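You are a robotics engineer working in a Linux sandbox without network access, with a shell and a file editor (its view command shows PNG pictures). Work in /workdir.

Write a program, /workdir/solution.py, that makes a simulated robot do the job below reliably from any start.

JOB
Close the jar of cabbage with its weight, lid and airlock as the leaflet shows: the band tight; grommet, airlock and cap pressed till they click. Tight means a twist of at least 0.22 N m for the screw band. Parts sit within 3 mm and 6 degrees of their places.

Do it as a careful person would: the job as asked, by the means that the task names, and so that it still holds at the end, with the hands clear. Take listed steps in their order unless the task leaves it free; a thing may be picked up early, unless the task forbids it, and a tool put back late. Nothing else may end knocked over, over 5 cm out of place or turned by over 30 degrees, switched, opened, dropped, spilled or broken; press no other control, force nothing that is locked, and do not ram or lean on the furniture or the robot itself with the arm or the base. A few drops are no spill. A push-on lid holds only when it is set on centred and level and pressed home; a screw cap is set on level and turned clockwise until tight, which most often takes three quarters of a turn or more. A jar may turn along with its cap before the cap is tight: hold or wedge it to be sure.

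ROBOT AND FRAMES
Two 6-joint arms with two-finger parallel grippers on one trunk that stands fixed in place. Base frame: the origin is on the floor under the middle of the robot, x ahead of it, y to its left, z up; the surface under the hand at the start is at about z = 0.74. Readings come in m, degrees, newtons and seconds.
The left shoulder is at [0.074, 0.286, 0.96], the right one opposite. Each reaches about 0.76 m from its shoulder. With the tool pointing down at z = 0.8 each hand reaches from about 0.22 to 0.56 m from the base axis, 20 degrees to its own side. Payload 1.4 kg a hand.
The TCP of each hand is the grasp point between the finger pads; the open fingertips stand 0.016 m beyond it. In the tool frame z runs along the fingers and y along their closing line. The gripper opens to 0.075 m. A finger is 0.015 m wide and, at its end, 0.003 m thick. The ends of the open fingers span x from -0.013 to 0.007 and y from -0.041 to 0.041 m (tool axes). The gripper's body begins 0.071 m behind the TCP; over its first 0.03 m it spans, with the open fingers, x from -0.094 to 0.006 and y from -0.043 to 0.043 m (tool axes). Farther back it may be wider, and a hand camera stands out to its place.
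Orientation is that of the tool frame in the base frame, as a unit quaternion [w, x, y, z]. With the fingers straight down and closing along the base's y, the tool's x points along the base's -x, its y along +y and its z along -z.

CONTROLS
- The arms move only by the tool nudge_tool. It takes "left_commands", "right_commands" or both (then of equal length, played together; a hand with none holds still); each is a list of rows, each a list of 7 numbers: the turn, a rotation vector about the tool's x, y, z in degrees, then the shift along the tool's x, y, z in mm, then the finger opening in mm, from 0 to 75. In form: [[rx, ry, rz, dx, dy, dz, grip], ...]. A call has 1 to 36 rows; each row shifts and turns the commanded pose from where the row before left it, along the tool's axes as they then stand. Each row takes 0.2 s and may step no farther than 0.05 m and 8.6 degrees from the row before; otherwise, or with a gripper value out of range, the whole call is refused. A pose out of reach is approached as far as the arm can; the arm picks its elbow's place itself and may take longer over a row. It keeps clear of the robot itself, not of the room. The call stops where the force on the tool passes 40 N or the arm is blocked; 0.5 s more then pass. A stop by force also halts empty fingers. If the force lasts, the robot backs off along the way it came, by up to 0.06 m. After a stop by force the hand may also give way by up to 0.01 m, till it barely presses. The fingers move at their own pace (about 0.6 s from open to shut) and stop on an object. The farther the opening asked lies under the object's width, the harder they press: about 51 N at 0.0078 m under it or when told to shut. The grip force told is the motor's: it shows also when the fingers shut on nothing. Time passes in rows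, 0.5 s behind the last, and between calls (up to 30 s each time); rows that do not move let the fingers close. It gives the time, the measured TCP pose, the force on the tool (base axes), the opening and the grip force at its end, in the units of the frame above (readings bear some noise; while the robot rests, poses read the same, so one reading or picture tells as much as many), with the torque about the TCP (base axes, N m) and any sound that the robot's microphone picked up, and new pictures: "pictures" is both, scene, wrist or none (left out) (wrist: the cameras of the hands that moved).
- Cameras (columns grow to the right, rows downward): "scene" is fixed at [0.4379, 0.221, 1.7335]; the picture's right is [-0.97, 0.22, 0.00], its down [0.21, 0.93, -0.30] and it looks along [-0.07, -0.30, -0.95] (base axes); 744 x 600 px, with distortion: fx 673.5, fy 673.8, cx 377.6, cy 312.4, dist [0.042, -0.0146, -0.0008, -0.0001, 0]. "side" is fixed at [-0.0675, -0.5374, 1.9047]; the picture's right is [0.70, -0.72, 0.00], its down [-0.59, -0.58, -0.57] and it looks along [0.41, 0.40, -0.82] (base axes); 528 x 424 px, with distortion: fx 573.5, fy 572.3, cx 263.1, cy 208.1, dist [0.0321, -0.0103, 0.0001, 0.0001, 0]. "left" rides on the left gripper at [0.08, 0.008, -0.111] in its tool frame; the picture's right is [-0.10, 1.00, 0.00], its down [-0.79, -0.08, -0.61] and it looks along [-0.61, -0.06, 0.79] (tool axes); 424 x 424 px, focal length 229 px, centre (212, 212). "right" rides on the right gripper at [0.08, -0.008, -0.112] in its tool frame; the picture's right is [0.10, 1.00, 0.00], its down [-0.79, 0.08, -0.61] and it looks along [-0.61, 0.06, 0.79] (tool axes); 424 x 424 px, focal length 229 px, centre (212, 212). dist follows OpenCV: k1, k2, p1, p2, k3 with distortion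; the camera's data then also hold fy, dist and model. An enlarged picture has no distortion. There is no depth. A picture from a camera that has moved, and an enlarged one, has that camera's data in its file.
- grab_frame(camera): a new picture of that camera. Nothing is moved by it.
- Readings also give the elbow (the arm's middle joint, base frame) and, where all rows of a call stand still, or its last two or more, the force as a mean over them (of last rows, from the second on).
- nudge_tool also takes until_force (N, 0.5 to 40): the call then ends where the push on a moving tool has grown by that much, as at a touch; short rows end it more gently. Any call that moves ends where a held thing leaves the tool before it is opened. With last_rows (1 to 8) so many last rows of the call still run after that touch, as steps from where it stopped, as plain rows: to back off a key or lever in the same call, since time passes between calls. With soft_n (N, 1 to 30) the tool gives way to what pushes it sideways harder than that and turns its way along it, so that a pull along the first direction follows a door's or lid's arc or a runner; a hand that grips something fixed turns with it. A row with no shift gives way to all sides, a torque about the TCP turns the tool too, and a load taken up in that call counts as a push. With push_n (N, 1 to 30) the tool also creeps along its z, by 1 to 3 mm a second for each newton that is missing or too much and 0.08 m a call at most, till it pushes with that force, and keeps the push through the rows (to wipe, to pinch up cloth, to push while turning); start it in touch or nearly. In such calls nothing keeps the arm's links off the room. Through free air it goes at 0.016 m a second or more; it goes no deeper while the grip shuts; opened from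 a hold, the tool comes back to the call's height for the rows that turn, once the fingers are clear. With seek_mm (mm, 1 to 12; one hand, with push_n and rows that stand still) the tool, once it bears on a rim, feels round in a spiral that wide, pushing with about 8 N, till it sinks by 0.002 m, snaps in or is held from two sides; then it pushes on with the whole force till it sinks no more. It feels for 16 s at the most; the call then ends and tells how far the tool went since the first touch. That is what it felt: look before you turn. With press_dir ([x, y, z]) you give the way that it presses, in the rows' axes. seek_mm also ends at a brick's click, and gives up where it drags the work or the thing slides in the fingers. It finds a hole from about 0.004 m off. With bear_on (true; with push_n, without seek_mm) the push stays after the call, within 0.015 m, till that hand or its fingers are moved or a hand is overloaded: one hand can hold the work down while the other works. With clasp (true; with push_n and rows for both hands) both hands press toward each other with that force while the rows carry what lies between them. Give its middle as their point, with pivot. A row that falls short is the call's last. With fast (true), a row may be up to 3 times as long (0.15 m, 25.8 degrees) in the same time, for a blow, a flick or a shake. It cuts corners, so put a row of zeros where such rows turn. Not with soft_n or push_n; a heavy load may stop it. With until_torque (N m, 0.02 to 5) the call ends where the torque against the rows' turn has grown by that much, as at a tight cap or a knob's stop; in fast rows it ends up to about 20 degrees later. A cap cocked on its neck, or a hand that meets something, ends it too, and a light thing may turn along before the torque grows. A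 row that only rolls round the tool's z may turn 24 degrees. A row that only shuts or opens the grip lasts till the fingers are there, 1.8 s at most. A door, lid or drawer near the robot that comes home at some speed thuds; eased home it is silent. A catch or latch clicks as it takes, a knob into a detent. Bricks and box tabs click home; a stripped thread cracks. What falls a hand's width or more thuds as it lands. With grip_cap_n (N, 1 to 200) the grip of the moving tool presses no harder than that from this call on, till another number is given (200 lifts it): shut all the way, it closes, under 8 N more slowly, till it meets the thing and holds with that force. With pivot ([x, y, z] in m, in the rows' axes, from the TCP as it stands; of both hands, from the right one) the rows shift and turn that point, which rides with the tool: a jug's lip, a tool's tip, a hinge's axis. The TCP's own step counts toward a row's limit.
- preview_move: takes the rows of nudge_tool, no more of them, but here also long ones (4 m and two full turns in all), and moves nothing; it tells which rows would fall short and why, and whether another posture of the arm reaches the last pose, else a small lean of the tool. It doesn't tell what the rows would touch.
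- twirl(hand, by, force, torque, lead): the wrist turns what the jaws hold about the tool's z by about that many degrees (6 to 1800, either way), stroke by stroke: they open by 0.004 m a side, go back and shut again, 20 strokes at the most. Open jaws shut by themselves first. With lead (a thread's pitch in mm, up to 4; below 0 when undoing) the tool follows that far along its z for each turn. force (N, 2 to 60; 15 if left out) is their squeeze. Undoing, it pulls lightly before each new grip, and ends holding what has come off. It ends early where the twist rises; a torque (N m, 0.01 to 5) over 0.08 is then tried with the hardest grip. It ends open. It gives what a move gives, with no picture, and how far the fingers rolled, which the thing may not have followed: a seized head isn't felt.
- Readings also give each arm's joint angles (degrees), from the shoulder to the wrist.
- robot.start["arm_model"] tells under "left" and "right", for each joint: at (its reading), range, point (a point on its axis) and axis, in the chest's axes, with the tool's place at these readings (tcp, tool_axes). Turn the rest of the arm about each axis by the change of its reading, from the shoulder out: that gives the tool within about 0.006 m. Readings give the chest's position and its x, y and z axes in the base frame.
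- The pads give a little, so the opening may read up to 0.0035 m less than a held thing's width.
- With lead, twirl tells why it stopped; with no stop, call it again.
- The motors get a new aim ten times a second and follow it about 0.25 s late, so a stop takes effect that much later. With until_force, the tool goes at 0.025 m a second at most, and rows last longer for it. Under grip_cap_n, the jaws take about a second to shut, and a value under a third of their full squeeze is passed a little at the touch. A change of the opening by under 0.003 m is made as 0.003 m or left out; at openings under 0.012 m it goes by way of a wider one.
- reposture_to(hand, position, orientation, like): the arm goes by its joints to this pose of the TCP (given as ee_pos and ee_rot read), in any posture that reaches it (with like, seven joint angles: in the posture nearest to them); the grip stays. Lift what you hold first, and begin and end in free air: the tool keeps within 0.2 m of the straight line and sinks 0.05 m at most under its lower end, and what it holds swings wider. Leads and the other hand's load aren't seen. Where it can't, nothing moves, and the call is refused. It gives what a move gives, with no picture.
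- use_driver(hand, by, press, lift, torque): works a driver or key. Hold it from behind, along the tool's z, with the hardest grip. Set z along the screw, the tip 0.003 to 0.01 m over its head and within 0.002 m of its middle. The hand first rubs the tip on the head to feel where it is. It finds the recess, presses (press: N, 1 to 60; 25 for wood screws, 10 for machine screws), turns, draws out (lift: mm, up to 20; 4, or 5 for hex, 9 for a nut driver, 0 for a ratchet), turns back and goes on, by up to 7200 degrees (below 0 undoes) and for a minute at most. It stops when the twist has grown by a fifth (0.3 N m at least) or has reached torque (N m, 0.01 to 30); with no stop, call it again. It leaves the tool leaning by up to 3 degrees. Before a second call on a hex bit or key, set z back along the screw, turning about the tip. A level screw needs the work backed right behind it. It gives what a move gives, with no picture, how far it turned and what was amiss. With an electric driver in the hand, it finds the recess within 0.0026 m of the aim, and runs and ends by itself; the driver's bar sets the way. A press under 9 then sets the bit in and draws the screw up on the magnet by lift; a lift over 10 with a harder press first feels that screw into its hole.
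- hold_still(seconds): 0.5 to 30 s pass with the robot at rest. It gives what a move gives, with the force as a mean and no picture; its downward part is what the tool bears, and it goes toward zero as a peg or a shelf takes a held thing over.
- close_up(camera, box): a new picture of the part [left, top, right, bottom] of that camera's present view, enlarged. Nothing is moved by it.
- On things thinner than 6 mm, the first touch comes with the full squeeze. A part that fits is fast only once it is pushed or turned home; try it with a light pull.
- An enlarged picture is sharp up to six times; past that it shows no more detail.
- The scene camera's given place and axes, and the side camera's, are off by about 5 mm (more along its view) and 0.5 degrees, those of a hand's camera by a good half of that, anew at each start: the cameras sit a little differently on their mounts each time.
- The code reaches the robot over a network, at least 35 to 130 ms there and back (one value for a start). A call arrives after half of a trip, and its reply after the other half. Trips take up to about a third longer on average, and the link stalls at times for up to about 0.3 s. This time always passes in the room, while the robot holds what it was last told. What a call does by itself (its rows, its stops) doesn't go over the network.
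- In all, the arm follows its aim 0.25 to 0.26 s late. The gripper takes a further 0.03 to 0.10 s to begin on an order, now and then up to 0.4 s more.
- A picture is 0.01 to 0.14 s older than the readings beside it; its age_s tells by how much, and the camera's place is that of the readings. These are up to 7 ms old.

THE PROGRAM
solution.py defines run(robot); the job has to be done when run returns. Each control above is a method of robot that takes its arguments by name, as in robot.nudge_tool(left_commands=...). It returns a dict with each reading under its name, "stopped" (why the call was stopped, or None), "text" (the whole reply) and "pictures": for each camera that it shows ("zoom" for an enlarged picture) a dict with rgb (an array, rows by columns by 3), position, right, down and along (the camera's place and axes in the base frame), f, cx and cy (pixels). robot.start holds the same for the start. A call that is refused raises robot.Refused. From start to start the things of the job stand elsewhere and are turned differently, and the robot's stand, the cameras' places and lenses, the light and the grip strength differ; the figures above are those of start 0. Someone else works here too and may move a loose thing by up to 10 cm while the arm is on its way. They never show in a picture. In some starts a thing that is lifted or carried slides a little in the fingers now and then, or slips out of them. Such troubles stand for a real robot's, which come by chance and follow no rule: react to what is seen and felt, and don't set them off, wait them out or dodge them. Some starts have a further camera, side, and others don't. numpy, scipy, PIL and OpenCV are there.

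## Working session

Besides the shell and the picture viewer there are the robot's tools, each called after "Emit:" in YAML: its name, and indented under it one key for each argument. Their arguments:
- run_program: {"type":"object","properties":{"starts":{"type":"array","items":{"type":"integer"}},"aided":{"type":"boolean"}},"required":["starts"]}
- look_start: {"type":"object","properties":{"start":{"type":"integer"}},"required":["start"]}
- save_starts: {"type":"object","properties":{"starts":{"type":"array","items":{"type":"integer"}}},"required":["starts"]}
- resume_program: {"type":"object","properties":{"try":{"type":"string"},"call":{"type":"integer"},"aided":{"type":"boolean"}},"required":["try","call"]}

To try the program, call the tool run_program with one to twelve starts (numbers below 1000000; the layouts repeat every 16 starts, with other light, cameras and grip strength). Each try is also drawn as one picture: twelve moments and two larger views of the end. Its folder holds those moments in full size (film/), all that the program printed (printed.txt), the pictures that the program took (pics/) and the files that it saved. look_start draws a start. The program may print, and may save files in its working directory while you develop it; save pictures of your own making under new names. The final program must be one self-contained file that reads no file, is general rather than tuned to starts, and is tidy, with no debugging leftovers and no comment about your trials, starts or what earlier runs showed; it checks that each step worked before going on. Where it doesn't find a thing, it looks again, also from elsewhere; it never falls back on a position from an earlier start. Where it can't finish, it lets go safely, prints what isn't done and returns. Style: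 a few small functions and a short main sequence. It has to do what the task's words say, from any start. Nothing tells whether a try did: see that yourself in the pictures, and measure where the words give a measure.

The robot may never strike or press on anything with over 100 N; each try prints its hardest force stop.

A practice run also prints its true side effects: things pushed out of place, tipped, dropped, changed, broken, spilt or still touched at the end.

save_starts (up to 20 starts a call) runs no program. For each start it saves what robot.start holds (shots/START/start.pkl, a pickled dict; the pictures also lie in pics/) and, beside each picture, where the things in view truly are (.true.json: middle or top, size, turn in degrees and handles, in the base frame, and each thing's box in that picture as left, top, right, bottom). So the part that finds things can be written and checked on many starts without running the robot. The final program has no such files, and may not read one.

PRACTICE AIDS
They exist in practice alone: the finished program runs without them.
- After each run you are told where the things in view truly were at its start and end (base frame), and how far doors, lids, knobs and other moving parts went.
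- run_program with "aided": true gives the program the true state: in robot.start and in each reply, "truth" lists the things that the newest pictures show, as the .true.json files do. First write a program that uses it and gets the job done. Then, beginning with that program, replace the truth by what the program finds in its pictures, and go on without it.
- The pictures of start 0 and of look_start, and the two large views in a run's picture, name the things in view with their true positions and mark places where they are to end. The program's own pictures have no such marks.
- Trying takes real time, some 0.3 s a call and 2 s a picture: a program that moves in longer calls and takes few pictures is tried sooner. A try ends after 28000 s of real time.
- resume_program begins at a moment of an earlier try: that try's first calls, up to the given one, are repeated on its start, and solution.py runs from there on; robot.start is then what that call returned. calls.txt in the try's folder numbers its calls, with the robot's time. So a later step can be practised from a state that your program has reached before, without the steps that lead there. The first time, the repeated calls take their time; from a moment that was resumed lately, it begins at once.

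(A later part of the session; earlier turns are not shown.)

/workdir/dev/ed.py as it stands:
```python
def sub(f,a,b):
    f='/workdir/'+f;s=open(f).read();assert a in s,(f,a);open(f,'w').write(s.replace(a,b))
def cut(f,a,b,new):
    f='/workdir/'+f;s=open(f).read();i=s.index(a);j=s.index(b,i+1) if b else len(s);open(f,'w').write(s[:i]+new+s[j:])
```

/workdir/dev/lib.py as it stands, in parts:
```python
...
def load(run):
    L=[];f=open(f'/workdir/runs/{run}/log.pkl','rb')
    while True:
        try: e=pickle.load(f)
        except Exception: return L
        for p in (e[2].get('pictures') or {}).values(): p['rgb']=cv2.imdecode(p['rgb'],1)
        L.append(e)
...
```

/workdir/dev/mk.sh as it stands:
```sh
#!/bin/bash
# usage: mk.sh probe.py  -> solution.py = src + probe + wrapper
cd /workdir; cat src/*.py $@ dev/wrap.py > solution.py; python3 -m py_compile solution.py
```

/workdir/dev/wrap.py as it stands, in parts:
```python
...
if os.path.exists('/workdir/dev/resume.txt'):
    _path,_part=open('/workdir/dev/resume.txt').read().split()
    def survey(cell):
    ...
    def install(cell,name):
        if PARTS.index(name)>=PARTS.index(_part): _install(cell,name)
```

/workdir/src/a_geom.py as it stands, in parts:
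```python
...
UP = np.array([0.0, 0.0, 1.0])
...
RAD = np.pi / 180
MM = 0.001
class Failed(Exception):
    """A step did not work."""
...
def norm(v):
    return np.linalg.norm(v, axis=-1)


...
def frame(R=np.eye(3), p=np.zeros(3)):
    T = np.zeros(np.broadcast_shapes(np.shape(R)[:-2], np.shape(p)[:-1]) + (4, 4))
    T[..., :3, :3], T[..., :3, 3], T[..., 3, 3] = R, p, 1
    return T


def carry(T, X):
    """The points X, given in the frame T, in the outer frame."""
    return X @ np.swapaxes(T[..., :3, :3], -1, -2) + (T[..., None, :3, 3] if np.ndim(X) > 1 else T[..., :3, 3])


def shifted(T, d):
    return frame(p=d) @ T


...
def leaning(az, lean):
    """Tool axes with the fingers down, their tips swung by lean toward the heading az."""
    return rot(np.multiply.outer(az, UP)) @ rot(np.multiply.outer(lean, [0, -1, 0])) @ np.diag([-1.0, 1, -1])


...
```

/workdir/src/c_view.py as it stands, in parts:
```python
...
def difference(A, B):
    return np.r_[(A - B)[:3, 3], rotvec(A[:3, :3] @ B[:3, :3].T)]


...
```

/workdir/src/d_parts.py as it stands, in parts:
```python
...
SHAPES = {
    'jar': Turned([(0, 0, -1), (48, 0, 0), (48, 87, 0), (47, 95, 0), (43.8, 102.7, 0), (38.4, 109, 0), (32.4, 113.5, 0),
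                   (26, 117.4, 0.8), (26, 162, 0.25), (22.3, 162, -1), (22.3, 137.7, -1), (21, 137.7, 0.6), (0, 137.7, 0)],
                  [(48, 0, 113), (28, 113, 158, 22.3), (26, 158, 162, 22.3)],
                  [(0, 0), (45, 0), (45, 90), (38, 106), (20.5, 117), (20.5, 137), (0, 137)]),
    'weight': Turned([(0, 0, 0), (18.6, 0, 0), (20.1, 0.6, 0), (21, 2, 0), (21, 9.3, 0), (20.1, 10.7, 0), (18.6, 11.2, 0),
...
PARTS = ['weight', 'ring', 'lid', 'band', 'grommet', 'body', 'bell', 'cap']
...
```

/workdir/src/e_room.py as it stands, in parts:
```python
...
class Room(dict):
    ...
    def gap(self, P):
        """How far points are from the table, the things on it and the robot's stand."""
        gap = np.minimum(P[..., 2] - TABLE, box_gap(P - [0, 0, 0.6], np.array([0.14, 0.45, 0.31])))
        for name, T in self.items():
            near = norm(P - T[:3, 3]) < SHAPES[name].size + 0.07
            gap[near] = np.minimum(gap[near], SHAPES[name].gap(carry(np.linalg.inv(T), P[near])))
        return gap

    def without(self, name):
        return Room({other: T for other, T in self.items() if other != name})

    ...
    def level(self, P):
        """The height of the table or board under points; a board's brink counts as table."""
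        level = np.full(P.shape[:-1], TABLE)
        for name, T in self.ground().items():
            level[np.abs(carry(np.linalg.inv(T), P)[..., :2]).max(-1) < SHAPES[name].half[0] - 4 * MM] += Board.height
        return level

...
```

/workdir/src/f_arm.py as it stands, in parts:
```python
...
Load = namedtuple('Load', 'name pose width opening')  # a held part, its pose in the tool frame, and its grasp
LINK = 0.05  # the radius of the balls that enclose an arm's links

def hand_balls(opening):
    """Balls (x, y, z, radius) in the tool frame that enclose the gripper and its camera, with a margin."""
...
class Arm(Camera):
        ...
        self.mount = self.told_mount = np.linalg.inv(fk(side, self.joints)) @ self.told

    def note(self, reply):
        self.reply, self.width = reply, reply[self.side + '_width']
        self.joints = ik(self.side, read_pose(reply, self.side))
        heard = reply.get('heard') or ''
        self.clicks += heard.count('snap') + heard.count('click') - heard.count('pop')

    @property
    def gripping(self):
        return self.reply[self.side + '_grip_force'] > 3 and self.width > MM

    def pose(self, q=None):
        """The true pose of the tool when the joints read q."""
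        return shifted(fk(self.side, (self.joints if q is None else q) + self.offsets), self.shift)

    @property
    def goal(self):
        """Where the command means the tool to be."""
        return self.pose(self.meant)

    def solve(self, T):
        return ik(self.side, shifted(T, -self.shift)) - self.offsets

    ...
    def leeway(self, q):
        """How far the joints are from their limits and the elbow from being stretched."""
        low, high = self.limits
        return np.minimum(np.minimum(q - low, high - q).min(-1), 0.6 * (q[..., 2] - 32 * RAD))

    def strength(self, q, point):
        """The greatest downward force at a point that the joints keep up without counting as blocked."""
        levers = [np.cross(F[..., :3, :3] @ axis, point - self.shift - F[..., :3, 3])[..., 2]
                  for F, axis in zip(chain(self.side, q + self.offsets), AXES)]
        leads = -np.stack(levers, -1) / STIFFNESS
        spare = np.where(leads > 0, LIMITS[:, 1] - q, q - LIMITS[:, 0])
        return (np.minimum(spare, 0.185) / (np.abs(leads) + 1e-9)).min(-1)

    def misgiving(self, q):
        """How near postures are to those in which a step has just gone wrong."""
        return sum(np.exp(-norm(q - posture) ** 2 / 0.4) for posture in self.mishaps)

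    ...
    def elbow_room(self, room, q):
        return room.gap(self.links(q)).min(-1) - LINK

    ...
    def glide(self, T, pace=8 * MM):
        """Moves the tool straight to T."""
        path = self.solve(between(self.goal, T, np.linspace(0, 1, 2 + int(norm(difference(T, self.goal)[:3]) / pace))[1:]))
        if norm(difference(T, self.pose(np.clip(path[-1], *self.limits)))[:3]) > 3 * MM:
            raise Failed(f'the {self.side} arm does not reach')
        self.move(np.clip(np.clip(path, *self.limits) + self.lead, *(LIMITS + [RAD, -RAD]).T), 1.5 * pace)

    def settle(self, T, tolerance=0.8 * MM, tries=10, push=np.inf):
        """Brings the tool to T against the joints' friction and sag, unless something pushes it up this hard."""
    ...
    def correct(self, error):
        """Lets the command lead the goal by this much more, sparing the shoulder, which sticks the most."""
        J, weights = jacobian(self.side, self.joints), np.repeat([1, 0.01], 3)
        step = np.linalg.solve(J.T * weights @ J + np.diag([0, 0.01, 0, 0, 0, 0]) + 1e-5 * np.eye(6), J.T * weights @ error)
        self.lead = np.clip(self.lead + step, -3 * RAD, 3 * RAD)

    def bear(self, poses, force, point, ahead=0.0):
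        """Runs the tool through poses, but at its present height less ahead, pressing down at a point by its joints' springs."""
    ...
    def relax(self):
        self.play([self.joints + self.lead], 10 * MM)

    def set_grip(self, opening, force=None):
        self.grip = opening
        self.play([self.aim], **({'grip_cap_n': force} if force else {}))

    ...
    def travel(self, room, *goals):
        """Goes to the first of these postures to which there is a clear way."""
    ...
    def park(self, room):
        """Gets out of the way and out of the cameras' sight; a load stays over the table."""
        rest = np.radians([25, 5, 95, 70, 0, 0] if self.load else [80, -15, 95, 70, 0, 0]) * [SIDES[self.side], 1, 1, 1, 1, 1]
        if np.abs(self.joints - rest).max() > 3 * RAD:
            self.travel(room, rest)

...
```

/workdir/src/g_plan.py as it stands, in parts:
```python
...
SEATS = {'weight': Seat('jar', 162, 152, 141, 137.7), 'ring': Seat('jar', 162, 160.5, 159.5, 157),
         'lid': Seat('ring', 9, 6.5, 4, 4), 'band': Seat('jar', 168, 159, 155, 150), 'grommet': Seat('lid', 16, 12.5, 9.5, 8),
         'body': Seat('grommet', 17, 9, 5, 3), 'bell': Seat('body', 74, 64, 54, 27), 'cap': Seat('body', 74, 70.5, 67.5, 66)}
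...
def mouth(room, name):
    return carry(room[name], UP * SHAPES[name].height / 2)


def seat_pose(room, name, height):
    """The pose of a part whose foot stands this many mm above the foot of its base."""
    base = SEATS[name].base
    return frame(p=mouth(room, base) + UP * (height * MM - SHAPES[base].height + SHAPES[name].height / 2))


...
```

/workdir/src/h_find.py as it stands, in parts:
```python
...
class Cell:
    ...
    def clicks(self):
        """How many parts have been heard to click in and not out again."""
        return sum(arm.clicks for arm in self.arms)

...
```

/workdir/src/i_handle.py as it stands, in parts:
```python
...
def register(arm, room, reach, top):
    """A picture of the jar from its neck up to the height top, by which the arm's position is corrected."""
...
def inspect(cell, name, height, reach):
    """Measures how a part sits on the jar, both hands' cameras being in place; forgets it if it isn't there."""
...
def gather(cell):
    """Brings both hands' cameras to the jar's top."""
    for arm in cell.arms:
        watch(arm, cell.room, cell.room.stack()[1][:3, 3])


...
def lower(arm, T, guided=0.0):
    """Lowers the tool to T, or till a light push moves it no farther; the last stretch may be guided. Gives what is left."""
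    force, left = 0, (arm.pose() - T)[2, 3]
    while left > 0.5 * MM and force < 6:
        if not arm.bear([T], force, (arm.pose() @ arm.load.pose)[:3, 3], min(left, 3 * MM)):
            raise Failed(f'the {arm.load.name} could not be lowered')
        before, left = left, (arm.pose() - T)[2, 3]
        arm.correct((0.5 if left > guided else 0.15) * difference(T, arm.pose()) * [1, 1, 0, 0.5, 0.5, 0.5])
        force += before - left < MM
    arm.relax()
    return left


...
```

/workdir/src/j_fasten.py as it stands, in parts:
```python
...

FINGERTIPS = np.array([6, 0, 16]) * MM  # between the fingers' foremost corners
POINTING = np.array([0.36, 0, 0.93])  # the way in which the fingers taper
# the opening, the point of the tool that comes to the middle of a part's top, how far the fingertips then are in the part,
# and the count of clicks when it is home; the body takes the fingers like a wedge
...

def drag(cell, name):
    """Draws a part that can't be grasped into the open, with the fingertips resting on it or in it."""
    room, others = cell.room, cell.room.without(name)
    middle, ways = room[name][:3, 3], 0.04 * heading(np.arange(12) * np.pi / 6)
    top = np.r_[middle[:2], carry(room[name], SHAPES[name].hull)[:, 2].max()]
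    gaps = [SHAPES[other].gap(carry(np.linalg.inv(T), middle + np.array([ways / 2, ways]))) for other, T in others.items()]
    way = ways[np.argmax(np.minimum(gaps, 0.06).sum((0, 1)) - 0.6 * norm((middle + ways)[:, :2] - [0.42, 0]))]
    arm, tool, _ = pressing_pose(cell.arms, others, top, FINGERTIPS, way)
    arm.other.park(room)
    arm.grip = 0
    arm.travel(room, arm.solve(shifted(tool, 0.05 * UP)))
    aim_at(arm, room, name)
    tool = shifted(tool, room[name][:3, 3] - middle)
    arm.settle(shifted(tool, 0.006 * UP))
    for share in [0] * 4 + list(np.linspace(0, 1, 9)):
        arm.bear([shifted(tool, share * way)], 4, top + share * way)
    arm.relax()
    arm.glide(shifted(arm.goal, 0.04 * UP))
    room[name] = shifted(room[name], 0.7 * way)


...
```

```bash
cd /workdir && cat > dev/b2.py <<'EOF'
import pickle,glob,sys,numpy as np
for d in sorted(glob.glob(f'/workdir/runs/{sys.argv[1]}_start*')):
    if 'INSPECT bell' not in open(d+'/out.txt').read(): continue
    f=open(d+'/log.pkl','rb');n=0;last=None;out=[];body=None
    while True:
        try: e=pickle.load(f)
        except Exception: break
        T={t['name']:t for t in e[2].get('truth') or []}
        body=T.get('airlock body',body);b=T.get('float bell')
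        if b and body and 0.94<b['centre'][2]<0.96:
            r=(*np.round((np.array(b['centre'])-body['centre'])[:2]*1000).astype(int).tolist(),b['tilt'])
            if r!=last: out.append(f'{n}:{r}');last=r
            ex=b
        n+=1
    print(d[-11:],n,' '.join(out))
print(ex)
EOF
python3 dev/b2.py '03[123]'
```

```text
031_start73 855 731:(0, 0, 0) 812:(0, 1, 0)
031_start75 976 843:(1, 1, 2) 844:(1, 2, 0)
032_start64 1004 933:(-1, 0, 8) 934:(-2, -1, 3) 935:(-2, 0, 3) 936:(-2, -1, 2) 937:(-2, -1, 1)
032_start67 972 837:(0, -2, 4) 838:(0, -3, 1) 839:(0, -3, 0)
032_start68 1152 959:(1, -2, 5) 960:(1, -3, 1) 961:(0, -2, 5) 962:(1, -2, 2) 963:(1, -3, 1) 964:(1, -2, 3) 965:(1, -2, 2) 1030:(1, -2, 8) 1031:(1, -3, 2) 1032:(1, -2, 7) 1033:(0, -3, 2) 1035:(0, -2, 4) 1036:(0, -3, 1) 1037:(0, -2, 4) 1039:(0, -3, 2) 1040:(0, -3, 3) 1041:(0, -2, 4) 1042:(0, -3, 1) 1043:(0, -2, 4) 1044:(0, -3, 2) 1046:(0, -3, 1) 1047:(0, -3, 3) 1048:(0, -3, 2) 1049:(0, -2, 4) 1100:(0, -3, 3) 1101:(0, -2, 4) 1102:(0, -3, 2) 1140:(0, -3, 3) 1141:(0, -3, 2) 1144:(0, -3, 3) 1145:(0, -3, 2) 1147:(0, -3, 3)
032_start76 962 825:(-2, -1, 7) 826:(0, -2, 3) 827:(-1, -2, 3) 829:(-1, -2, 2) 830:(-1, -3, 0) 950:(-1, -2, 0) 951:(-1, -3, 0)
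033_start80 1080 893:(-2, 1, 1) 894:(-2, 1, 0)
033_start82 1068 912:(1, 0, 6) 913:(2, 0, 0) 1005:(2, 1, 0) 1008:(2, 0, 0)
033_start84 1168 1011:(-1, 0, 3) 1012:(-1, 0, 0)
033_start85 918 812:(2, 0, 6) 813:(2, -1, 4) 815:(2, -1, 3) 816:(2, -1, 4) 818:(3, -1, 2) 819:(2, -1, 3) 820:(3, -1, 1) 821:(2, -1, 5) 823:(3, -1, 1) 824:(3, -1, 2) 825:(2, -1, 5) 826:(3, -1, 2) 828:(3, -1, 1) 829:(2, -1, 4) 830:(3, -1, 1) 831:(2, -1, 5) 864:(3, -1, 1) 865:(3, -1, 3) 866:(2, -1, 5) 867:(2, -1, 4) 868:(2, -1, 5) 896:(3, -1, 1) 897:(2, 0, 5) 898:(3, -1, 1) 899:(3, 0, 3) 900:(2, -1, 5) 901:(3, -1, 1) 902:(2, -1, 5) 903:(3, 0, 2) 904:(2, -1, 4) 905:(3, -1, 3)
033_start87 970 882:(-1, 2, 2) 883:(-2, 1, 8) 885:(-2, 1, 9) 886:(3, 0, 2) 887:(-1, -2, 1)
033_start93 1066 927:(-1, 1, 2) 928:(3, 0, 2) 929:(2, 0, 5) 930:(2, 0, 6) 931:(2, 0, 5) 932:(3, -1, 1) 933:(2, 0, 4) 934:(3, -1, 2) 935:(2, 0, 6) 936:(3, -1, 0) 937:(2, 0, 5) 938:(3, -1, 3) 939:(3, -1, 1) 940:(3, -1, 2) 942:(2, 0, 6) 1015:(3, -2, 1) 1016:(2, -1, 5) 1017:(3, -1, 3) 1019:(3, -1, 1) 1020:(3, -1, 2) 1021:(3, -1, 1) 1022:(2, 0, 5) 1023:(2, 0, 6) 1043:(2, -1, 5) 1044:(2, 0, 5) 1046:(2, 0, 4) 1047:(3, -1, 3) 1048:(3, -2, 1) 1049:(3, 0, 3) 1050:(2, -1, 5) 1051:(3, -1, 2) 1053:(2, 0, 4) 1054:(3, 0, 3) 1055:(3, -1, 1) 1056:(3, 0, 4) 1057:(3, -1, 2) 1058:(2, 0, 6)
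033_start94 1199 1066:(0, 1, 0) 1175:(0, 0, 0) 1179:(0, 1, 0) 1181:(0, 0, 0) 1185:(0, 1, 0)
033_start95 938 797:(0, 1, 2) 798:(0, 2, 0)
{'name': 'float bell', 'centre': [0.425, -0.077, 0.955], 'size': [0.022, 0.022, 0.032], 'yaw': -167.0, 'tilt': 0, 'foot_top_z': [0.939, 0.971]}
```

```bash
cd /workdir && cat > /tmp/e2.py <<'EOF'
exec(open('/workdir/dev/ed.py').read())
f='src/j_fasten.py'
cut(f,'# the opening, the point of the tool','def drag(','''# the opening, the point of the tool that comes to the middle of a part's top, how far the fingertips are then below a rim,
# the least, best and greatest lean, and the count of clicks when the part is home; the body takes the fingers like a wedge
Touch = namedtuple('Touch', 'opening contact depth leans clicks')
TOUCHES = {'grommet': Touch(0.013, FINGERTIPS, 0, (7.5, 18, 50), 1),
           'body': Touch(0.013, np.array([-2.3, 0, 6]) * MM, 0.011, (7.5, 18, 50), 2),
           'bell': Touch(0, FINGERTIPS, 0.015, (27, 32, 37), None), 'cap': Touch(0.008, FINGERTIPS, 0, (7.5, 18, 50), 3)}
PRESSED = ('grommet', 'body', 'cap')


def pressing_pose(arms, room, top, touch, shift=0.02 * UP):
    """The arm and the tool pose, free also when shifted, that can press hardest on a point, and that force."""
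    least, best, greatest = np.radians(touch.leans)
    az, lean = (v.ravel() for v in np.meshgrid(np.arange(-180, 180, 10) * RAD, np.arange(least, greatest + RAD, 2.5 * RAD)))
    poses, options = frame(leaning(az, lean), top - leaning(az, lean) @ touch.contact), []
    hand, both = hand_balls(touch.opening), np.array([poses, shifted(poses, shift)])
    free = (room.gap(carry(both, hand[:, :3])) - hand[:, 3]).min((0, 2)) > 0
    for arm in arms:
        q = arm.solve(both)
        force = np.minimum(arm.strength(q[0], top), 38 if touch.clicks else 10)
        spare = np.minimum(arm.leeway(q), 4 * arm.elbow_room(room, q)).min(0)
        value = force - 15 * abs(lean - best) + 30 * np.minimum(spare, 0.12) - 5 * arm.misgiving(q[0])
        options += [(value[i], arm, poses[i], force[i]) for i in np.flatnonzero(free & (spare > 2 * RAD))]
    if not options:
        raise Failed('no fingertip gets there')
    return max(options, key=lambda option: option[0])[1:]


def poise(arm, room, tool, touch, ahead):
    """Brings the fingertips to just short of the jar's top, checking their place on the way; gives a pose to go back to."""
    above = [shifted(tool, -ahead * (touch.depth + gap)) for gap in (0.02, 0.005, 0.004)]
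    arm.other.park(room)
    arm.grip = touch.opening
    arm.travel(room, arm.solve(above[0]))
    for T, reach in zip(above, (0.015, 0.005, 0.003)):
        arm.settle(T)
        register(arm, room, reach, carry(tool, touch.contact)[2] + touch.depth + 0.015)
    arm.settle(above[-1], 0.6 * MM)
    return above[0]


def press_home(cell, name):
    """Presses a part down with two fingertips, harder and harder, till it clicks."""
    room, top, touch = cell.room, mouth(cell.room, name), TOUCHES[name]
    arm, tool, most = pressing_pose(cell.arms, room.without(name), top, touch)
    above = poise(arm, room, tool, touch, tool[:3, :3] @ POINTING)
    arm.glide(shifted(tool, -0.004 * UP), 2 * MM)
    for force in np.arange(2, most + 1, 2):
        height = (arm.pose() - tool)[2, 3]
        missed = height < -0.02 or force == 6 and height > 0.006
        if cell.clicks >= touch.clicks or missed or not arm.bear([tool] * 2, force, top):
            break
    arm.relax()
    arm.set_grip(0)
    arm.glide(above)
    if cell.clicks < touch.clicks:
        raise Failed(f'the {name} did not click')


def slide(arm, tool, way, force):
    """Draws the fingertips along a level way while they rest on something."""
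    for share in np.r_[np.zeros(3), np.linspace(0, 1, 8), np.ones(4)]:
        T = shifted(tool, share * way)
        arm.bear([T], force, carry(T, FINGERTIPS))
        arm.correct(0.5 * difference(T, arm.pose()) * [1, 1, 0, 0.5, 0.5, 0.5])
    arm.relax()


def centre_bell(cell):
    """Slides the bell, which hangs loose in the body, to the middle of its tube."""
    room, touch = cell.room, TOUCHES['bell']
    middle = seat_pose(room, 'bell', SEATS['bell'].home + SHAPES['bell'].height / 2 / MM)[:3, 3]
    way = (middle - mouth(room, 'bell')) * [1, 1, 0]
    arm, tool, _ = pressing_pose(cell.arms, room.without('bell').without('body'), middle - way / 2, touch, 0.035 * UP)
    above = poise(arm, room, tool, touch, UP * -1)
    arm.settle(shifted(tool, 0.003 * UP), 0.5 * MM)
    arm.glide(shifted(tool, -0.001 * UP), MM)
    slide(arm, tool, way, 2)
    arm.glide(shifted(tool, way + 0.008 * UP), MM)
    arm.glide(above)


''')
sub(f,"pressing_pose(cell.arms, others, top, FINGERTIPS, way)","pressing_pose(cell.arms, others, top, Touch(0, FINGERTIPS, 0, (5, 18, 70), None), way)")
cut(f,'''    for share in [0] * 4''','''    arm.glide(shifted(arm.goal, 0.04''','''    slide(arm, tool, way, 4)
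''')
sub(f,"PRESSES","PRESSED")
f='dev/wrap.py'
sub(f,"_path,_part=open('/workdir/dev/resume.txt').read().split()","_path,_part,*_parts=open('/workdir/dev/resume.txt').read().split()")
sub(f,"if PARTS.index(name)>=PARTS.index(_part): _install(cell,name)","if name in _parts if _parts else PARTS.index(name)>=PARTS.index(_part): _install(cell,name)")
EOF
python3 /tmp/e2.py && cat > dev/p21.py <<'EOF'


def install(cell, name):
    room = cell.room
    for k in range(4):
        gather(cell)
        inspect(cell, 'bell', 27, 0.018 if k else 0.006)
        print('top off', ((mouth(room, 'bell') - mouth(room, 'body'))[:2] / MM))
        if norm((mouth(room, 'bell') - mouth(room, 'body'))[:2]) < 1.0 * MM or k == 3: break
        centre_bell(cell)
EOF
echo "033_start93 cap bell" > dev/resume.txt; dev/mk.sh dev/p21.py; grep -H "===== cap" runs/03[23]_start*/out.txt; head -3 runs/033_start93/calls.txt; sed -n 928,934p runs/033_start93/calls.txt | cut -c1-120
```

```text
runs/032_start64/out.txt:===== cap 936 cpu 206
runs/032_start67/out.txt:===== cap 840 cpu 147
runs/032_start68/out.txt:===== cap 975 cpu 117
runs/032_start76/out.txt:===== cap 828 cpu 121
runs/033_start80/out.txt:===== cap 896 cpu 192
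runs/033_start82/out.txt:===== cap 915 cpu 219
runs/033_start84/out.txt:===== cap 1014 cpu 212
runs/033_start85/out.txt:===== cap 815 cpu 172
runs/033_start93/out.txt:===== cap 930 cpu 181
runs/033_start94/out.txt:===== cap 1069 cpu 290
runs/033_start95/out.txt:===== cap 800 cpu 167
1 4.9 s nudge_tool
2 10.5 s nudge_tool
3 10.6 s close_up
928 1505.0 s nudge_tool
929 1505.1 s close_up
930 1506.1 s close_up
931 1515.0 s nudge_tool
932 1517.0 s nudge_tool
933 1524.8 s nudge_tool
934 1526.2 s nudge_tool
```

Emit:
resume_program:
  try: "033_start93"
  call: 930
  aided: true

```text
start 93: the program ran to its end; ended at 1511 s after 3 calls; force stops 0; side effects: none; picture: runs/035_start93/film.png
truly, at the start (base frame, m): fermenting jar middle [0.568, -0.128, 0.821], turned -14.0 degrees; clay weight middle [0.61, 0.067, 0.768], turned 160.0 degrees; sealing ring middle [0.54, 0.174, 0.762], turned 158.0 degrees; pierced lid middle [0.468, 0.041, 0.766], turned 166.0 degrees; float bell middle [0.562, -0.24, 0.774], turned 83.0 degrees; screw band middle [0.438, 0.148, 0.768], turned 118.0 degrees; rubber grommet middle [0.497, -0.275, 0.758], turned -88.0 degrees; airlock body middle [0.593, -0.445, 0.757], turned -167.0 degrees; airlock cap middle [0.512, -0.328, 0.764], turned -137.0 degrees; airlock board middle [0.534, -0.309, 0.749], turned -88.0 degrees; lid board middle [0.517, 0.087, 0.749], turned -71.0 degrees
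truly, at the end (base frame, m): fermenting jar middle [0.57, -0.128, 0.821], turned -22.0 degrees; clay weight middle [0.569, -0.129, 0.888], turned 127.0 degrees; sealing ring middle [0.57, -0.128, 0.901], turned 120.0 degrees; pierced lid middle [0.57, -0.128, 0.909], turned 133.0 degrees; float bell middle [0.572, -0.128, 0.955], turned -58.0 degrees; screw band middle [0.57, -0.128, 0.9], turned -115.0 degrees; rubber grommet middle [0.57, -0.128, 0.918], turned -35.0 degrees; airlock body middle [0.57, -0.128, 0.949], turned -38.0 degrees; airlock cap middle [0.511, -0.328, 0.764], turned -137.0 degrees; lid board middle [0.517, 0.087, 0.749], turned -71.0 degrees; airlock board middle [0.534, -0.309, 0.749], turned -88.0 degrees; airlock leaflet middle [0.781, -0.135, 0.873], turned -90.0 degrees
truly, parts that move: pizza box right side turns from 90 (shut) to 0 (open) degrees: 0 at the start, 0 to 0 on the way, 0 at the end
```

```bash
cd /workdir && cat runs/035_start93/out.txt | cut -c1-200
```

```text
===== bell 930 cpu 1
Traceback (most recent call last):
  File "solution.py", line 1885, in run
    try: _main(SPY)
         ~~~~~^^^^^
  File "solution.py", line 1842, in run
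    install(cell, name)
    ~~~~~~~^^^^^^^^^^^^
  File "solution.py", line 1959, in install
    if name in _parts if _parts else PARTS.index(name)>=PARTS.index(_part): _install(cell,name)
                                                                            ~~~~~~~~^^^^^^^^^^^
  File "solution.py", line 1908, in g
    try: r=f(*a,**k)
           ~^^^^^^^^
  File "solution.py", line 1854, in install
    inspect(cell, 'bell', 27, 0.018 if k else 0.006)
    ~~~~~~~^^^^^^^^^^^^^^^^^^^^^^^^^^^^^^^^^^^^^^^^^
  File "solution.py", line 1908, in g
    try: r=f(*a,**k)
           ~^^^^^^^^
  File "solution.py", line 1417, in inspect
    views = [register(arm, room, reach, room.stack()[1][2, 3] + 0.03) for arm in cell.arms]
             ~~~~~~~~^^^^^^^^^^^^^^^^^^^^^^^^^^^^^^^^^^^^^^^^^^^^^^^^
  File "solution.py", line 1908, in g
    try: r=f(*a,**k)
           ~^^^^^^^^
  File "solution.py", line 1375, in register
    tried = sweep(view, stack, [shifted(T, unit(T[:3, 3] - view.eye) * depth) for depth in depths], reach, 0.3)
  File "solution.py", line 498, in sweep
    scores, found = slide(view, shape, poses, reach, grain)
                    ~~~~~^^^^^^^^^^^^^^^^^^^^^^^^^^^^^^^^^^
TypeError: slide() takes 4 positional arguments but 5 were given
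calls 933 cpu 0
```

```bash
cd /workdir && sed -i 's/def slide(arm, tool/def draw_along(arm, tool/; s/    slide(arm, tool/    draw_along(arm, tool/' src/j_fasten.py && dev/mk.sh dev/p21.py && cat src/*.py | grep -oE "^(def|class) \w+" | sort | uniq -d
```

```text
(no output)
```

Emit:
resume_program:
  try: "033_start93"
  call: 930
  aided: true

```text
start 93: the program ran to its end; ended at 1760 s after 182 calls; force stops 0; side effects: none; picture: runs/036_start93/film.png
truly, at the start (base frame, m): fermenting jar middle [0.568, -0.128, 0.821], turned -14.0 degrees; clay weight middle [0.61, 0.067, 0.768], turned 160.0 degrees; sealing ring middle [0.54, 0.174, 0.762], turned 158.0 degrees; pierced lid middle [0.468, 0.041, 0.766], turned 166.0 degrees; float bell middle [0.562, -0.24, 0.774], turned 83.0 degrees; screw band middle [0.438, 0.148, 0.768], turned 118.0 degrees; rubber grommet middle [0.497, -0.275, 0.758], turned -88.0 degrees; airlock body middle [0.593, -0.445, 0.757], turned -167.0 degrees; airlock cap middle [0.512, -0.328, 0.764], turned -137.0 degrees; airlock board middle [0.534, -0.309, 0.749], turned -88.0 degrees; lid board middle [0.517, 0.087, 0.749], turned -71.0 degrees
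truly, at the end (base frame, m): fermenting jar middle [0.57, -0.128, 0.821], turned -22.0 degrees; clay weight middle [0.569, -0.129, 0.888], turned 127.0 degrees; pierced lid middle [0.57, -0.127, 0.909], turned 133.0 degrees; float bell middle [0.57, -0.129, 0.955], turned -58.0 degrees; screw band middle [0.57, -0.128, 0.9], turned -115.0 degrees; rubber grommet middle [0.57, -0.127, 0.918], turned -35.0 degrees; airlock body middle [0.57, -0.127, 0.949], turned -38.0 degrees; airlock cap middle [0.511, -0.328, 0.764], turned -137.0 degrees
```

```bash
cd /workdir && cat runs/036_start93/out.txt | grep -v register | cut -c1-200; cat runs/036_start93/bear.txt | head -20
```

```text
===== bell 930 cpu 1
  [935]   measure bell [0.7, 0.78] moved [ 3.1 -1.6 -0.1 -0.   0.7] at [  4.1  -1.2 199.3] t1 TRUE [  3.  -1. 199.] t1
  [935]   measure bell [0.39, 0.56] moved [ 2.9 -1.6 -5.8  1.2 -0.5] at [  3.9  -1.3 193.6] t1 TRUE [  3.  -1. 199.] t1
  [935] INSPECT bell [ 3.4 26.9  0.7] TRUE [  3.  -1. 199.] t1
top off [ 3.27 -1.55]
  [935] pressing right lean 35 most 10
  [991]   measure bell [0.68, 0.64] moved [ 1.9 -0.7 -0.1  0.1 -0.1] at [  2.9  -0.4 199.3] t0 TRUE [  2.   0. 199.] t0
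  [991]   measure bell [0.68, 0.64] moved [ 1.9 -0.7 -0.1  0.1 -0.1] at [  2.9  -0.4 199.3] t0 TRUE [  2.   0. 199.] t0
  [991] INSPECT bell [ 2.1 26.9  0.2] TRUE [  2.   0. 199.] t0
top off [ 1.88 -0.75]
  [991] pressing right lean 35 most 10
  [1034]   measure bell [0.68, 0.66] moved [ 1.5 -0.7 -0.1  0.1 -0.2] at [  2.5  -0.3 199.3] t0 TRUE [  2.   0. 199.] t0
  [1034]   measure bell [0.68, 0.66] moved [ 1.5 -0.7 -0.1  0.1 -0.2] at [  2.5  -0.3 199.3] t0 TRUE [  2.   0. 199.] t0
  [1034] INSPECT bell [ 1.6 26.9  0.2] TRUE [  2.   0. 199.] t0
top off [ 1.45 -0.72]
  [1034] pressing right lean 35 most 10
  [1109]   measure bell [0.63, 0.64] moved [ 0.  -1.2 -0.  -0.3 -0.5] at [  1.   -0.9 199.4] t1 TRUE [  0.  -1. 199.] t0
  [1109]   measure bell [0.63, 0.64] moved [-0.  -1.2 -0.  -0.2 -0.6] at [  1.   -0.9 199.4] t1 TRUE [  0.  -1. 199.] t0
  [1109] INSPECT bell [ 1.2 27.   0.6] TRUE [  0.  -1. 199.] t0
top off [-0.14 -1.11]
the jar is closed
calls 1112 cpu 32
969 draw_along 2 True [-1.3  0.4  0.6 -0.1  0.5  0.2] [0.3, 0.4, 0.9] [0.01, 0.01, -0.02] 0.4 
970 draw_along 2 True [-1.2  0.4  0.3 -0.2  0.6  0.2] [-1.3, -1.1, 1.8] [-0.01, -0.01, -0.01] 0.4 
971 draw_along 2 True [-0.3  0.2  0.4 -0.1  0.3 -0. ] [1.1, 0.4, 4.6] [0.03, 0.01, -0.01] 0.4 
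972 draw_along 2 True [-0.4  0.5  0.2 -0.2  0.4  0.1] [0.2, -0.4, 4.1] [-0.02, 0.01, 0.0] 0.4 
973 draw_along 2 True [ 0.1  0.3  0.2 -0.2  0.4  0.1] [0.5, -0.5, 4.6] [0.0, 0.02, 0.01] 0.4 
974 draw_along 2 True [ 0.6  0.   0.2 -0.2  0.4  0.1] [2.1, -0.7, 4.8] [-0.02, 0.07, 0.0] 0.4 
975 draw_along 2 True [ 1.1 -0.5  0.2 -0.1  0.2 -0. ] [-0.1, 0.1, 4.3] [0.01, 0.05, -0.01] 0.4 
976 draw_along 2 True [ 1.3 -0.2  0.3 -0.1 -0.1  0.1] [0.7, 0.8, 5.4] [-0.01, 0.05, -0.01] 0.4 
977 draw_along 2 True [ 1.7 -0.4  0.3  0.  -0.2  0.1] [1.4, 0.3, 5.0] [-0.05, 0.0, 0.03] 0.4 
978 draw_along 2 True [ 1.9 -0.4  0.4  0.1 -0.3  0.1] [1.6, 0.2, 4.8] [0.02, 0.0, 0.02] 0.4 
979 draw_along 2 True [ 2.1 -0.4  0.4  0.2 -0.4  0.2] [2.1, -0.3, 4.0] [-0.02, 0.01, 0.01] 0.4 
980 draw_along 2 True [ 2.  -0.4  0.2 -0.  -0.5  0.1] [0.4, -1.1, 3.0] [0.01, -0.02, -0.03] 0.4 
981 draw_along 2 True [ 1.9 -0.3  0.1  0.1 -0.4  0.1] [-1.0, -1.5, 2.0] [-0.01, -0.02, 0.02] 0.4 
982 draw_along 2 True [ 1.9 -0.3  0.4 -0.  -0.6  0.1] [1.7, -0.2, 3.2] [0.02, 0.0, 0.03] 0.4 
983 draw_along 2 True [ 1.6 -0.2  0.3 -0.  -0.6  0.1] [2.7, -0.8, 3.6] [0.0, -0.01, 0.01] 0.4 
1012 draw_along 2 True [-2.8 -1.2  0.9 -0.1  0.5 -0. ] [-1.9, -0.5, -1.0] [0.02, -0.03, 0.04] 0.0 
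1013 draw_along 2 True [-4.1 -1.3  2.3 -0.2  0.8 -0. ] [0.4, -0.6, -0.2] [0.04, -0.02, 0.02] 0.0 
1014 draw_along 2 True [-3.1 -0.9  2.6 -0.2  0.6  0.1] [-1.6, -0.7, -1.3] [0.01, 0.0, -0.02] 0.0 
1015 draw_along 2 True [-2.  -0.3  2.7 -0.2  0.4  0.1] [-0.4, 0.8, -0.8] [0.02, 0.03, 0.02] 0.0 
1016 draw_along 2 True [-1.8 -0.2  2.2 -0.2  0.4  0.1] [-2.3, -1.5, -0.6] [-0.04, 0.02, 0.02] 0.0 
```

```bash
cd /workdir && cat runs/036_start93/bear.txt | tail -25 | cut -c1-90
```

```text
1017 draw_along 2 True [-0.3 -0.8  2.2 -0.1  0.3 -0. ] [0.9, -0.3, 0.3] [-0.03, 0.02, 0.0]
1018 draw_along 2 True [ 0.1 -0.1  2.6 -0.   0.3  0.1] [-0.6, -0.8, 0.9] [-0.01, 0.05, 0.0
1019 draw_along 2 True [ 0.7  0.1  2.3 -0.   0.2  0.1] [1.4, 0.6, 1.0] [-0.04, -0.03, 0.02
1020 draw_along 2 True [ 1.1  0.2  0.9 -0.1  0.2  0.1] [0.2, -0.2, 0.6] [0.01, 0.0, 0.0] 0
1021 draw_along 2 True [ 2.4  0.8  1.2  0.  -0.2  0.1] [2.3, 0.5, 1.8] [0.0, 0.03, 0.02] 0
1022 draw_along 2 True [ 3.   0.9  1.2  0.1 -0.4  0. ] [1.5, 0.6, 1.8] [-0.04, 0.01, 0.04]
1023 draw_along 2 True [ 1.6  0.2  0.6  0.1 -0.2  0.1] [-3.2, -0.1, 0.2] [-0.01, -0.05, 0.
1024 draw_along 2 True [ 1.5  0.3  0.9  0.1 -0.3  0.1] [0.6, 0.5, 0.3] [0.01, -0.02, -0.01
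1025 draw_along 2 True [ 1.7  0.2  1.   0.1 -0.3  0.1] [2.1, 0.0, 1.6] [-0.03, 0.04, 0.05]
1026 draw_along 2 True [ 1.5  0.2  1.1  0.2 -0.3  0.2] [2.1, 1.0, 2.5] [-0.02, 0.03, 0.01]
1087 draw_along 2 True [ 1.8 -0.1  1.   0.1 -0.4  0.1] [1.0, 0.7, 3.1] [0.02, -0.05, -0.02
1088 draw_along 2 True [ 1.   0.4  0.5 -0.  -0.4 -0. ] [-0.3, -0.7, 1.5] [-0.01, -0.02, 0.
1089 draw_along 2 True [ 1.   0.4  0.6  0.1 -0.4  0.1] [-1.2, -0.1, 1.2] [-0.02, -0.05, -0
1090 draw_along 2 True [ 1.   0.6  0.6  0.1 -0.4  0.1] [-0.8, 0.2, 1.9] [0.04, -0.04, 0.02
1091 draw_along 2 True [ 1.3  0.3  0.7  0.1 -0.4  0. ] [2.1, 0.3, 3.6] [0.01, -0.03, 0.01]
1092 draw_along 2 True [ 1.4  0.3  0.8  0.1 -0.5  0.1] [3.0, 0.3, 3.4] [0.02, -0.03, 0.01]
1093 draw_along 2 True [-1.2 -1.1  0.8 -0.1  0.   0.1] [-0.7, 0.4, 0.2] [0.01, -0.01, 0.03
1094 draw_along 2 True [-1.2 -1.   0.8 -0.1  0.2  0.1] [0.4, -0.2, 1.3] [0.02, -0.01, -0.0
1095 draw_along 2 True [-1.1 -1.   0.6 -0.1  0.2  0.1] [-0.5, -1.0, 1.1] [0.03, -0.03, -0.
1096 draw_along 2 True [-1.  -0.2  0.9 -0.1  0.   0.2] [1.3, 0.0, 3.9] [0.01, -0.01, 0.0] 
1097 draw_along 2 True [-1.  -0.   0.8 -0.1  0.   0.2] [0.0, 0.6, 3.0] [0.0, -0.01, 0.02] 
1098 draw_along 2 True [-0.9 -0.2  0.8 -0.1  0.   0.2] [-1.0, -0.7, 3.0] [-0.01, -0.01, 0.
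1099 draw_along 2 True [-1.   0.2  0.9 -0.1  0.2  0.1] [-1.5, 0.5, 1.7] [0.0, 0.0, 0.04] 0
1100 draw_along 2 True [-1.  -0.   0.9 -0.1  0.2  0.1] [0.6, -0.2, 3.3] [0.0, -0.02, 0.03]
1101 draw_along 2 True [-1.1 -0.2  0.6 -0.1  0.2  0.1] [-3.7, -1.2, -0.4] [0.03, -0.06, 0.
```

```bash
cd /workdir && cat > /tmp/e3.py <<'EOF'
exec(open('/workdir/dev/ed.py').read())
f='src/f_arm.py'
sub(f,"LINK = 0.05","FINGERTIPS = np.array([6, 0, 16]) * MM  # between the fingers' foremost corners\nLINK = 0.05")
sub(f,'''    def solve(self, T):''','''    @property
    def tip(self):
        """The middle of the held part, or else the fingertips."""
        return carry(self.pose(), self.load.pose[:3, 3] if self.load else FINGERTIPS)

    def solve(self, T):''')
f='src/i_handle.py'
sub(f,'''force, (arm.pose() @ arm.load.pose)[:3, 3], min(left, 3 * MM)):
            raise Failed(f'the {arm.load.name} could not be lowered')''','''force, arm.tip, min(left, 3 * MM)):
            raise Failed(f'the {arm.side} hand could not be lowered')''')
f='src/j_fasten.py'
sub(f,"FINGERTIPS = np.array([6, 0, 16]) * MM  # between the fingers' foremost corners\n","")
cut(f,'def draw_along(','def centre_bell','''def draw_along(arm, way):
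    """Draws the fingertips along a level way while they rest on something, and lifts them off."""
    start = arm.pose()
    for step in range(1, 30):
        T = shifted(start, way * min(1, step * 4 * MM / norm(way)))
        if not arm.bear([T], 3, arm.tip) or (arm.pose() - start)[:3, 3] @ way > 0.8 * way @ way:
            break
        arm.correct(0.4 * difference(T, arm.pose()) * [1, 1, 0, 0.5, 0.5, 0.5])
    arm.relax()
    arm.glide(shifted(arm.goal, 0.006 * UP), 2 * MM)
    arm.glide(shifted(arm.goal, 0.03 * UP))


''')
cut(f,'''    above = poise(arm, room, tool, touch, UP * -1)''','def drag(','''    poise(arm, room, tool, touch, -UP)
    arm.settle(shifted(tool, 0.004 * UP), 0.5 * MM)
    lower(arm, shifted(tool, -0.003 * UP), 0.005)
    draw_along(arm, way)


''')
cut(f,'''    draw_along(arm, tool, way, 4)''','''    room[name] = shifted(room[name], 0.7''','''    lower(arm, shifted(tool, UP * (room.level(top[None])[0] + 0.002 - top[2])))
    draw_along(arm, way)
''')
EOF
python3 /tmp/e3.py; sed -i 's/< 1.0 \* MM/< 1.5 * MM/' dev/p21.py; dev/mk.sh dev/p21.py
```

```text
(no output)
```

Emit:
resume_program:
  try: "033_start93"
  call: 930
  aided: true

```text
start 93: the program ran to its end; ended at 1758 s after 178 calls; force stops 0; side effects: none; picture: runs/037_start93/film.png
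truly, at the start (base frame, m): fermenting jar middle [0.568, -0.128, 0.821], turned -14.0 degrees; clay weight middle [0.61, 0.067, 0.768], turned 160.0 degrees; sealing ring middle [0.54, 0.174, 0.762], turned 158.0 degrees; pierced lid middle [0.468, 0.041, 0.766], turned 166.0 degrees; float bell middle [0.562, -0.24, 0.774], turned 83.0 degrees; screw band middle [0.438, 0.148, 0.768], turned 118.0 degrees; rubber grommet middle [0.497, -0.275, 0.758], turned -88.0 degrees; airlock body middle [0.593, -0.445, 0.757], turned -167.0 degrees; airlock cap middle [0.512, -0.328, 0.764], turned -137.0 degrees; airlock board middle [0.534, -0.309, 0.749], turned -88.0 degrees; lid board middle [0.517, 0.087, 0.749], turned -71.0 degrees
truly, at the end (base frame, m): fermenting jar middle [0.57, -0.128, 0.821], turned -22.0 degrees; clay weight middle [0.569, -0.129, 0.888], turned 127.0 degrees; pierced lid middle [0.57, -0.128, 0.909], turned 133.0 degrees; float bell middle [0.57, -0.13, 0.955], turned -58.0 degrees; screw band middle [0.57, -0.128, 0.9], turned -115.0 degrees; rubber grommet middle [0.57, -0.128, 0.918], turned -35.0 degrees; airlock body middle [0.57, -0.128, 0.949], turned -38.0 degrees; airlock cap middle [0.511, -0.328, 0.764], turned -137.0 degrees
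```

```bash
cd /workdir && cat runs/037_start93/out.txt | grep -v "register\|measure" | cut -c1-200; cat runs/037_start93/bear.txt | head -24 | cut -c1-80;  echo "033_start85 cap bell" > dev/resume.txt
```

```text
===== bell 930 cpu 1
  [935] INSPECT bell [ 2.6 26.9  3.6] TRUE [  2.   0. 199.] t5
top off [ 3.3  -1.38]
  [935] pressing right lean 35 most 10
  [984] lowered, left 2.5 [-0.5 -0.8  9.1  0.3 -0.5 -0.1]
  [993] INSPECT bell [ 3.1 26.9  1.4] TRUE [  2.  -1. 199.] t4
top off [ 3.14 -1.61]
  [993] pressing right lean 35 most 10
  [1024] lowered, left 2.6 [-0.8 -1.2  5.  -0.  -0.5  0.1]
  [1041] INSPECT bell [ 2.5 26.9  0.4] TRUE [  1.  -2. 199.] t0
top off [ 0.88 -2.26]
  [1041] pressing right lean 35 most 10
  [1093] lowered, left 2.5 [-0.5 -1.5  4.8  0.2 -0.3  0. ]
  [1105] INSPECT bell [ 2.6 27.   0.6] TRUE [  0.  -2. 199.] t0
top off [-0.25 -2.52]
the jar is closed
calls 1108 cpu 34
977 lower 0 True [ 0.  -0.7  7.  -0.   0.1 -0.1] [0.7, 0.9, -0.2] [0.0, -0.02, -
978 lower 1 True [-1.2 -0.7  4.4 -0.1  0.5 -0. ] [0.6, -0.2, -0.5] [0.02, 0.0, 0
979 lower 1 True [-0.7  0.1  4.5 -0.1  0.3 -0. ] [2.2, 1.0, 2.5] [0.0, 0.03, -0.
980 lower 2 True [-1.  -0.3  3.7 -0.1  0.1 -0. ] [0.7, 0.1, 2.7] [-0.02, 0.03, 0
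981 lower 3 True [-1.1 -0.3  3.5 -0.1  0.1 -0. ] [1.1, 1.0, 2.5] [-0.02, 0.03, -
982 lower 4 True [-1.2 -0.5  2.9 -0.1  0.  -0. ] [-1.9, -0.7, 2.4] [0.04, -0.03,
983 lower 5 True [-1.3 -0.4  2.5 -0.1  0.2 -0. ] [-0.7, -0.4, 3.6] [-0.01, 0.0, 
985 draw_along 3 True [-1.2 -1.4 -4.3 -0.5  1.1  0.2] [4.3, 1.3, 3.3] [-0.04, 0.
1017 lower 0 True [ 0.7 -0.   4.9 -0.  -0.3 -0. ] [3.1, 1.2, 0.8] [0.0, 0.03, -0
1018 lower 0 True [ 0.3 -0.1  4.6  0.  -0.4 -0.1] [1.9, 1.4, 1.1] [0.02, 0.05, 0
1019 lower 1 True [ 0.7 -1.   4.   0.  -0.4 -0. ] [1.4, 0.2, 0.9] [-0.01, -0.03,
1020 lower 2 True [ 0.5 -0.7  3.6  0.  -0.4 -0. ] [0.8, -0.4, 2.2] [0.01, 0.02, 
1021 lower 3 True [-0.2  0.8  3.4  0.  -0.4  0.2] [1.6, 0.5, 3.9] [0.02, -0.02, 
1022 lower 4 True [-1.   0.3  3.2  0.  -0.2  0.2] [1.2, 1.2, 5.7] [-0.03, 0.03, 
1023 lower 5 True [-0.9 -1.   2.6 -0.1  0.   0.1] [-0.1, 0.4, 4.0] [-0.03, -0.02
1025 draw_along 3 True [ 1.1 -1.  -1.1  0.1 -0.1  0. ] [3.9, 1.2, 3.0] [0.04, 0.
1026 draw_along 3 True [ 0.9 -0.8 -1.4  0.1 -0.1  0. ] [2.6, 0.2, 2.9] [-0.01, -
1027 draw_along 3 True [ 1.  -0.5 -2.   0.1 -0.1  0.2] [-1.6, -0.6, 2.1] [0.02, 
1028 draw_along 3 True [ 1.  -0.6 -1.7  0.1 -0.2  0.1] [1.8, -0.4, 2.6] [0.01, -
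1029 draw_along 3 True [ 0.9 -0.3 -1.6  0.1 -0.2  0.1] [1.1, -0.4, 2.3] [-0.01, 
1030 draw_along 3 True [ 0.8 -0.2 -1.7  0.1 -0.2  0.1] [0.6, -0.1, 2.3] [-0.02, 
1031 draw_along 3 True [ 0.8 -0.2 -1.6  0.1 -0.2  0.1] [1.8, 0.5, 3.3] [0.01, -0
1032 draw_along 3 True [ 0.8 -0.  -1.6  0.1 -0.2  0.1] [1.7, 0.7, 3.4] [0.0, 0.0
1033 draw_along 3 True [ 0.7 -0.1 -1.5  0.1 -0.3  0.1] [3.2, 0.1, 2.5] [-0.01, 0
```

Emit:
resume_program:
  try: "033_start85"
  call: 815
  aided: true

```text
start 85: the program ran to its end; ended at 1401 s after 150 calls; force stops 0; side effects: none; picture: runs/038_start85/film.png
truly, at the start (base frame, m): fermenting jar middle [0.402, -0.075, 0.821], turned -90.0 degrees; clay weight middle [0.439, 0.07, 0.768], turned -146.0 degrees; sealing ring middle [0.495, 0.211, 0.759], turned 119.0 degrees; pierced lid middle [0.351, 0.116, 0.766], turned -9.0 degrees; float bell middle [0.417, -0.177, 0.756], turned -102.0 degrees; screw band middle [0.388, 0.182, 0.768], turned -101.0 degrees; rubber grommet middle [0.376, -0.223, 0.758], turned -92.0 degrees; airlock body middle [0.318, -0.214, 0.757], turned -171.0 degrees; airlock cap middle [0.38, -0.336, 0.759], turned 109.0 degrees; airlock board middle [0.411, -0.26, 0.749], turned -92.0 degrees; lid board middle [0.425, 0.128, 0.749], turned -101.0 degrees
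truly, at the end (base frame, m): fermenting jar middle [0.347, -0.073, 0.821], turned -100.0 degrees; clay weight middle [0.347, -0.073, 0.888], turned -168.0 degrees; sealing ring middle [0.347, -0.073, 0.901], turned 2.0 degrees; pierced lid middle [0.347, -0.073, 0.909], turned -36.0 degrees; float bell middle [0.346, -0.072, 0.955], turned -72.0 degrees; screw band middle [0.347, -0.073, 0.9], turned 38.0 degrees; rubber grommet middle [0.347, -0.073, 0.918], turned -59.0 degrees; airlock body middle [0.347, -0.073, 0.949], turned -154.0 degrees; airlock cap middle [0.38, -0.336, 0.759], turned 111.0 degrees
```

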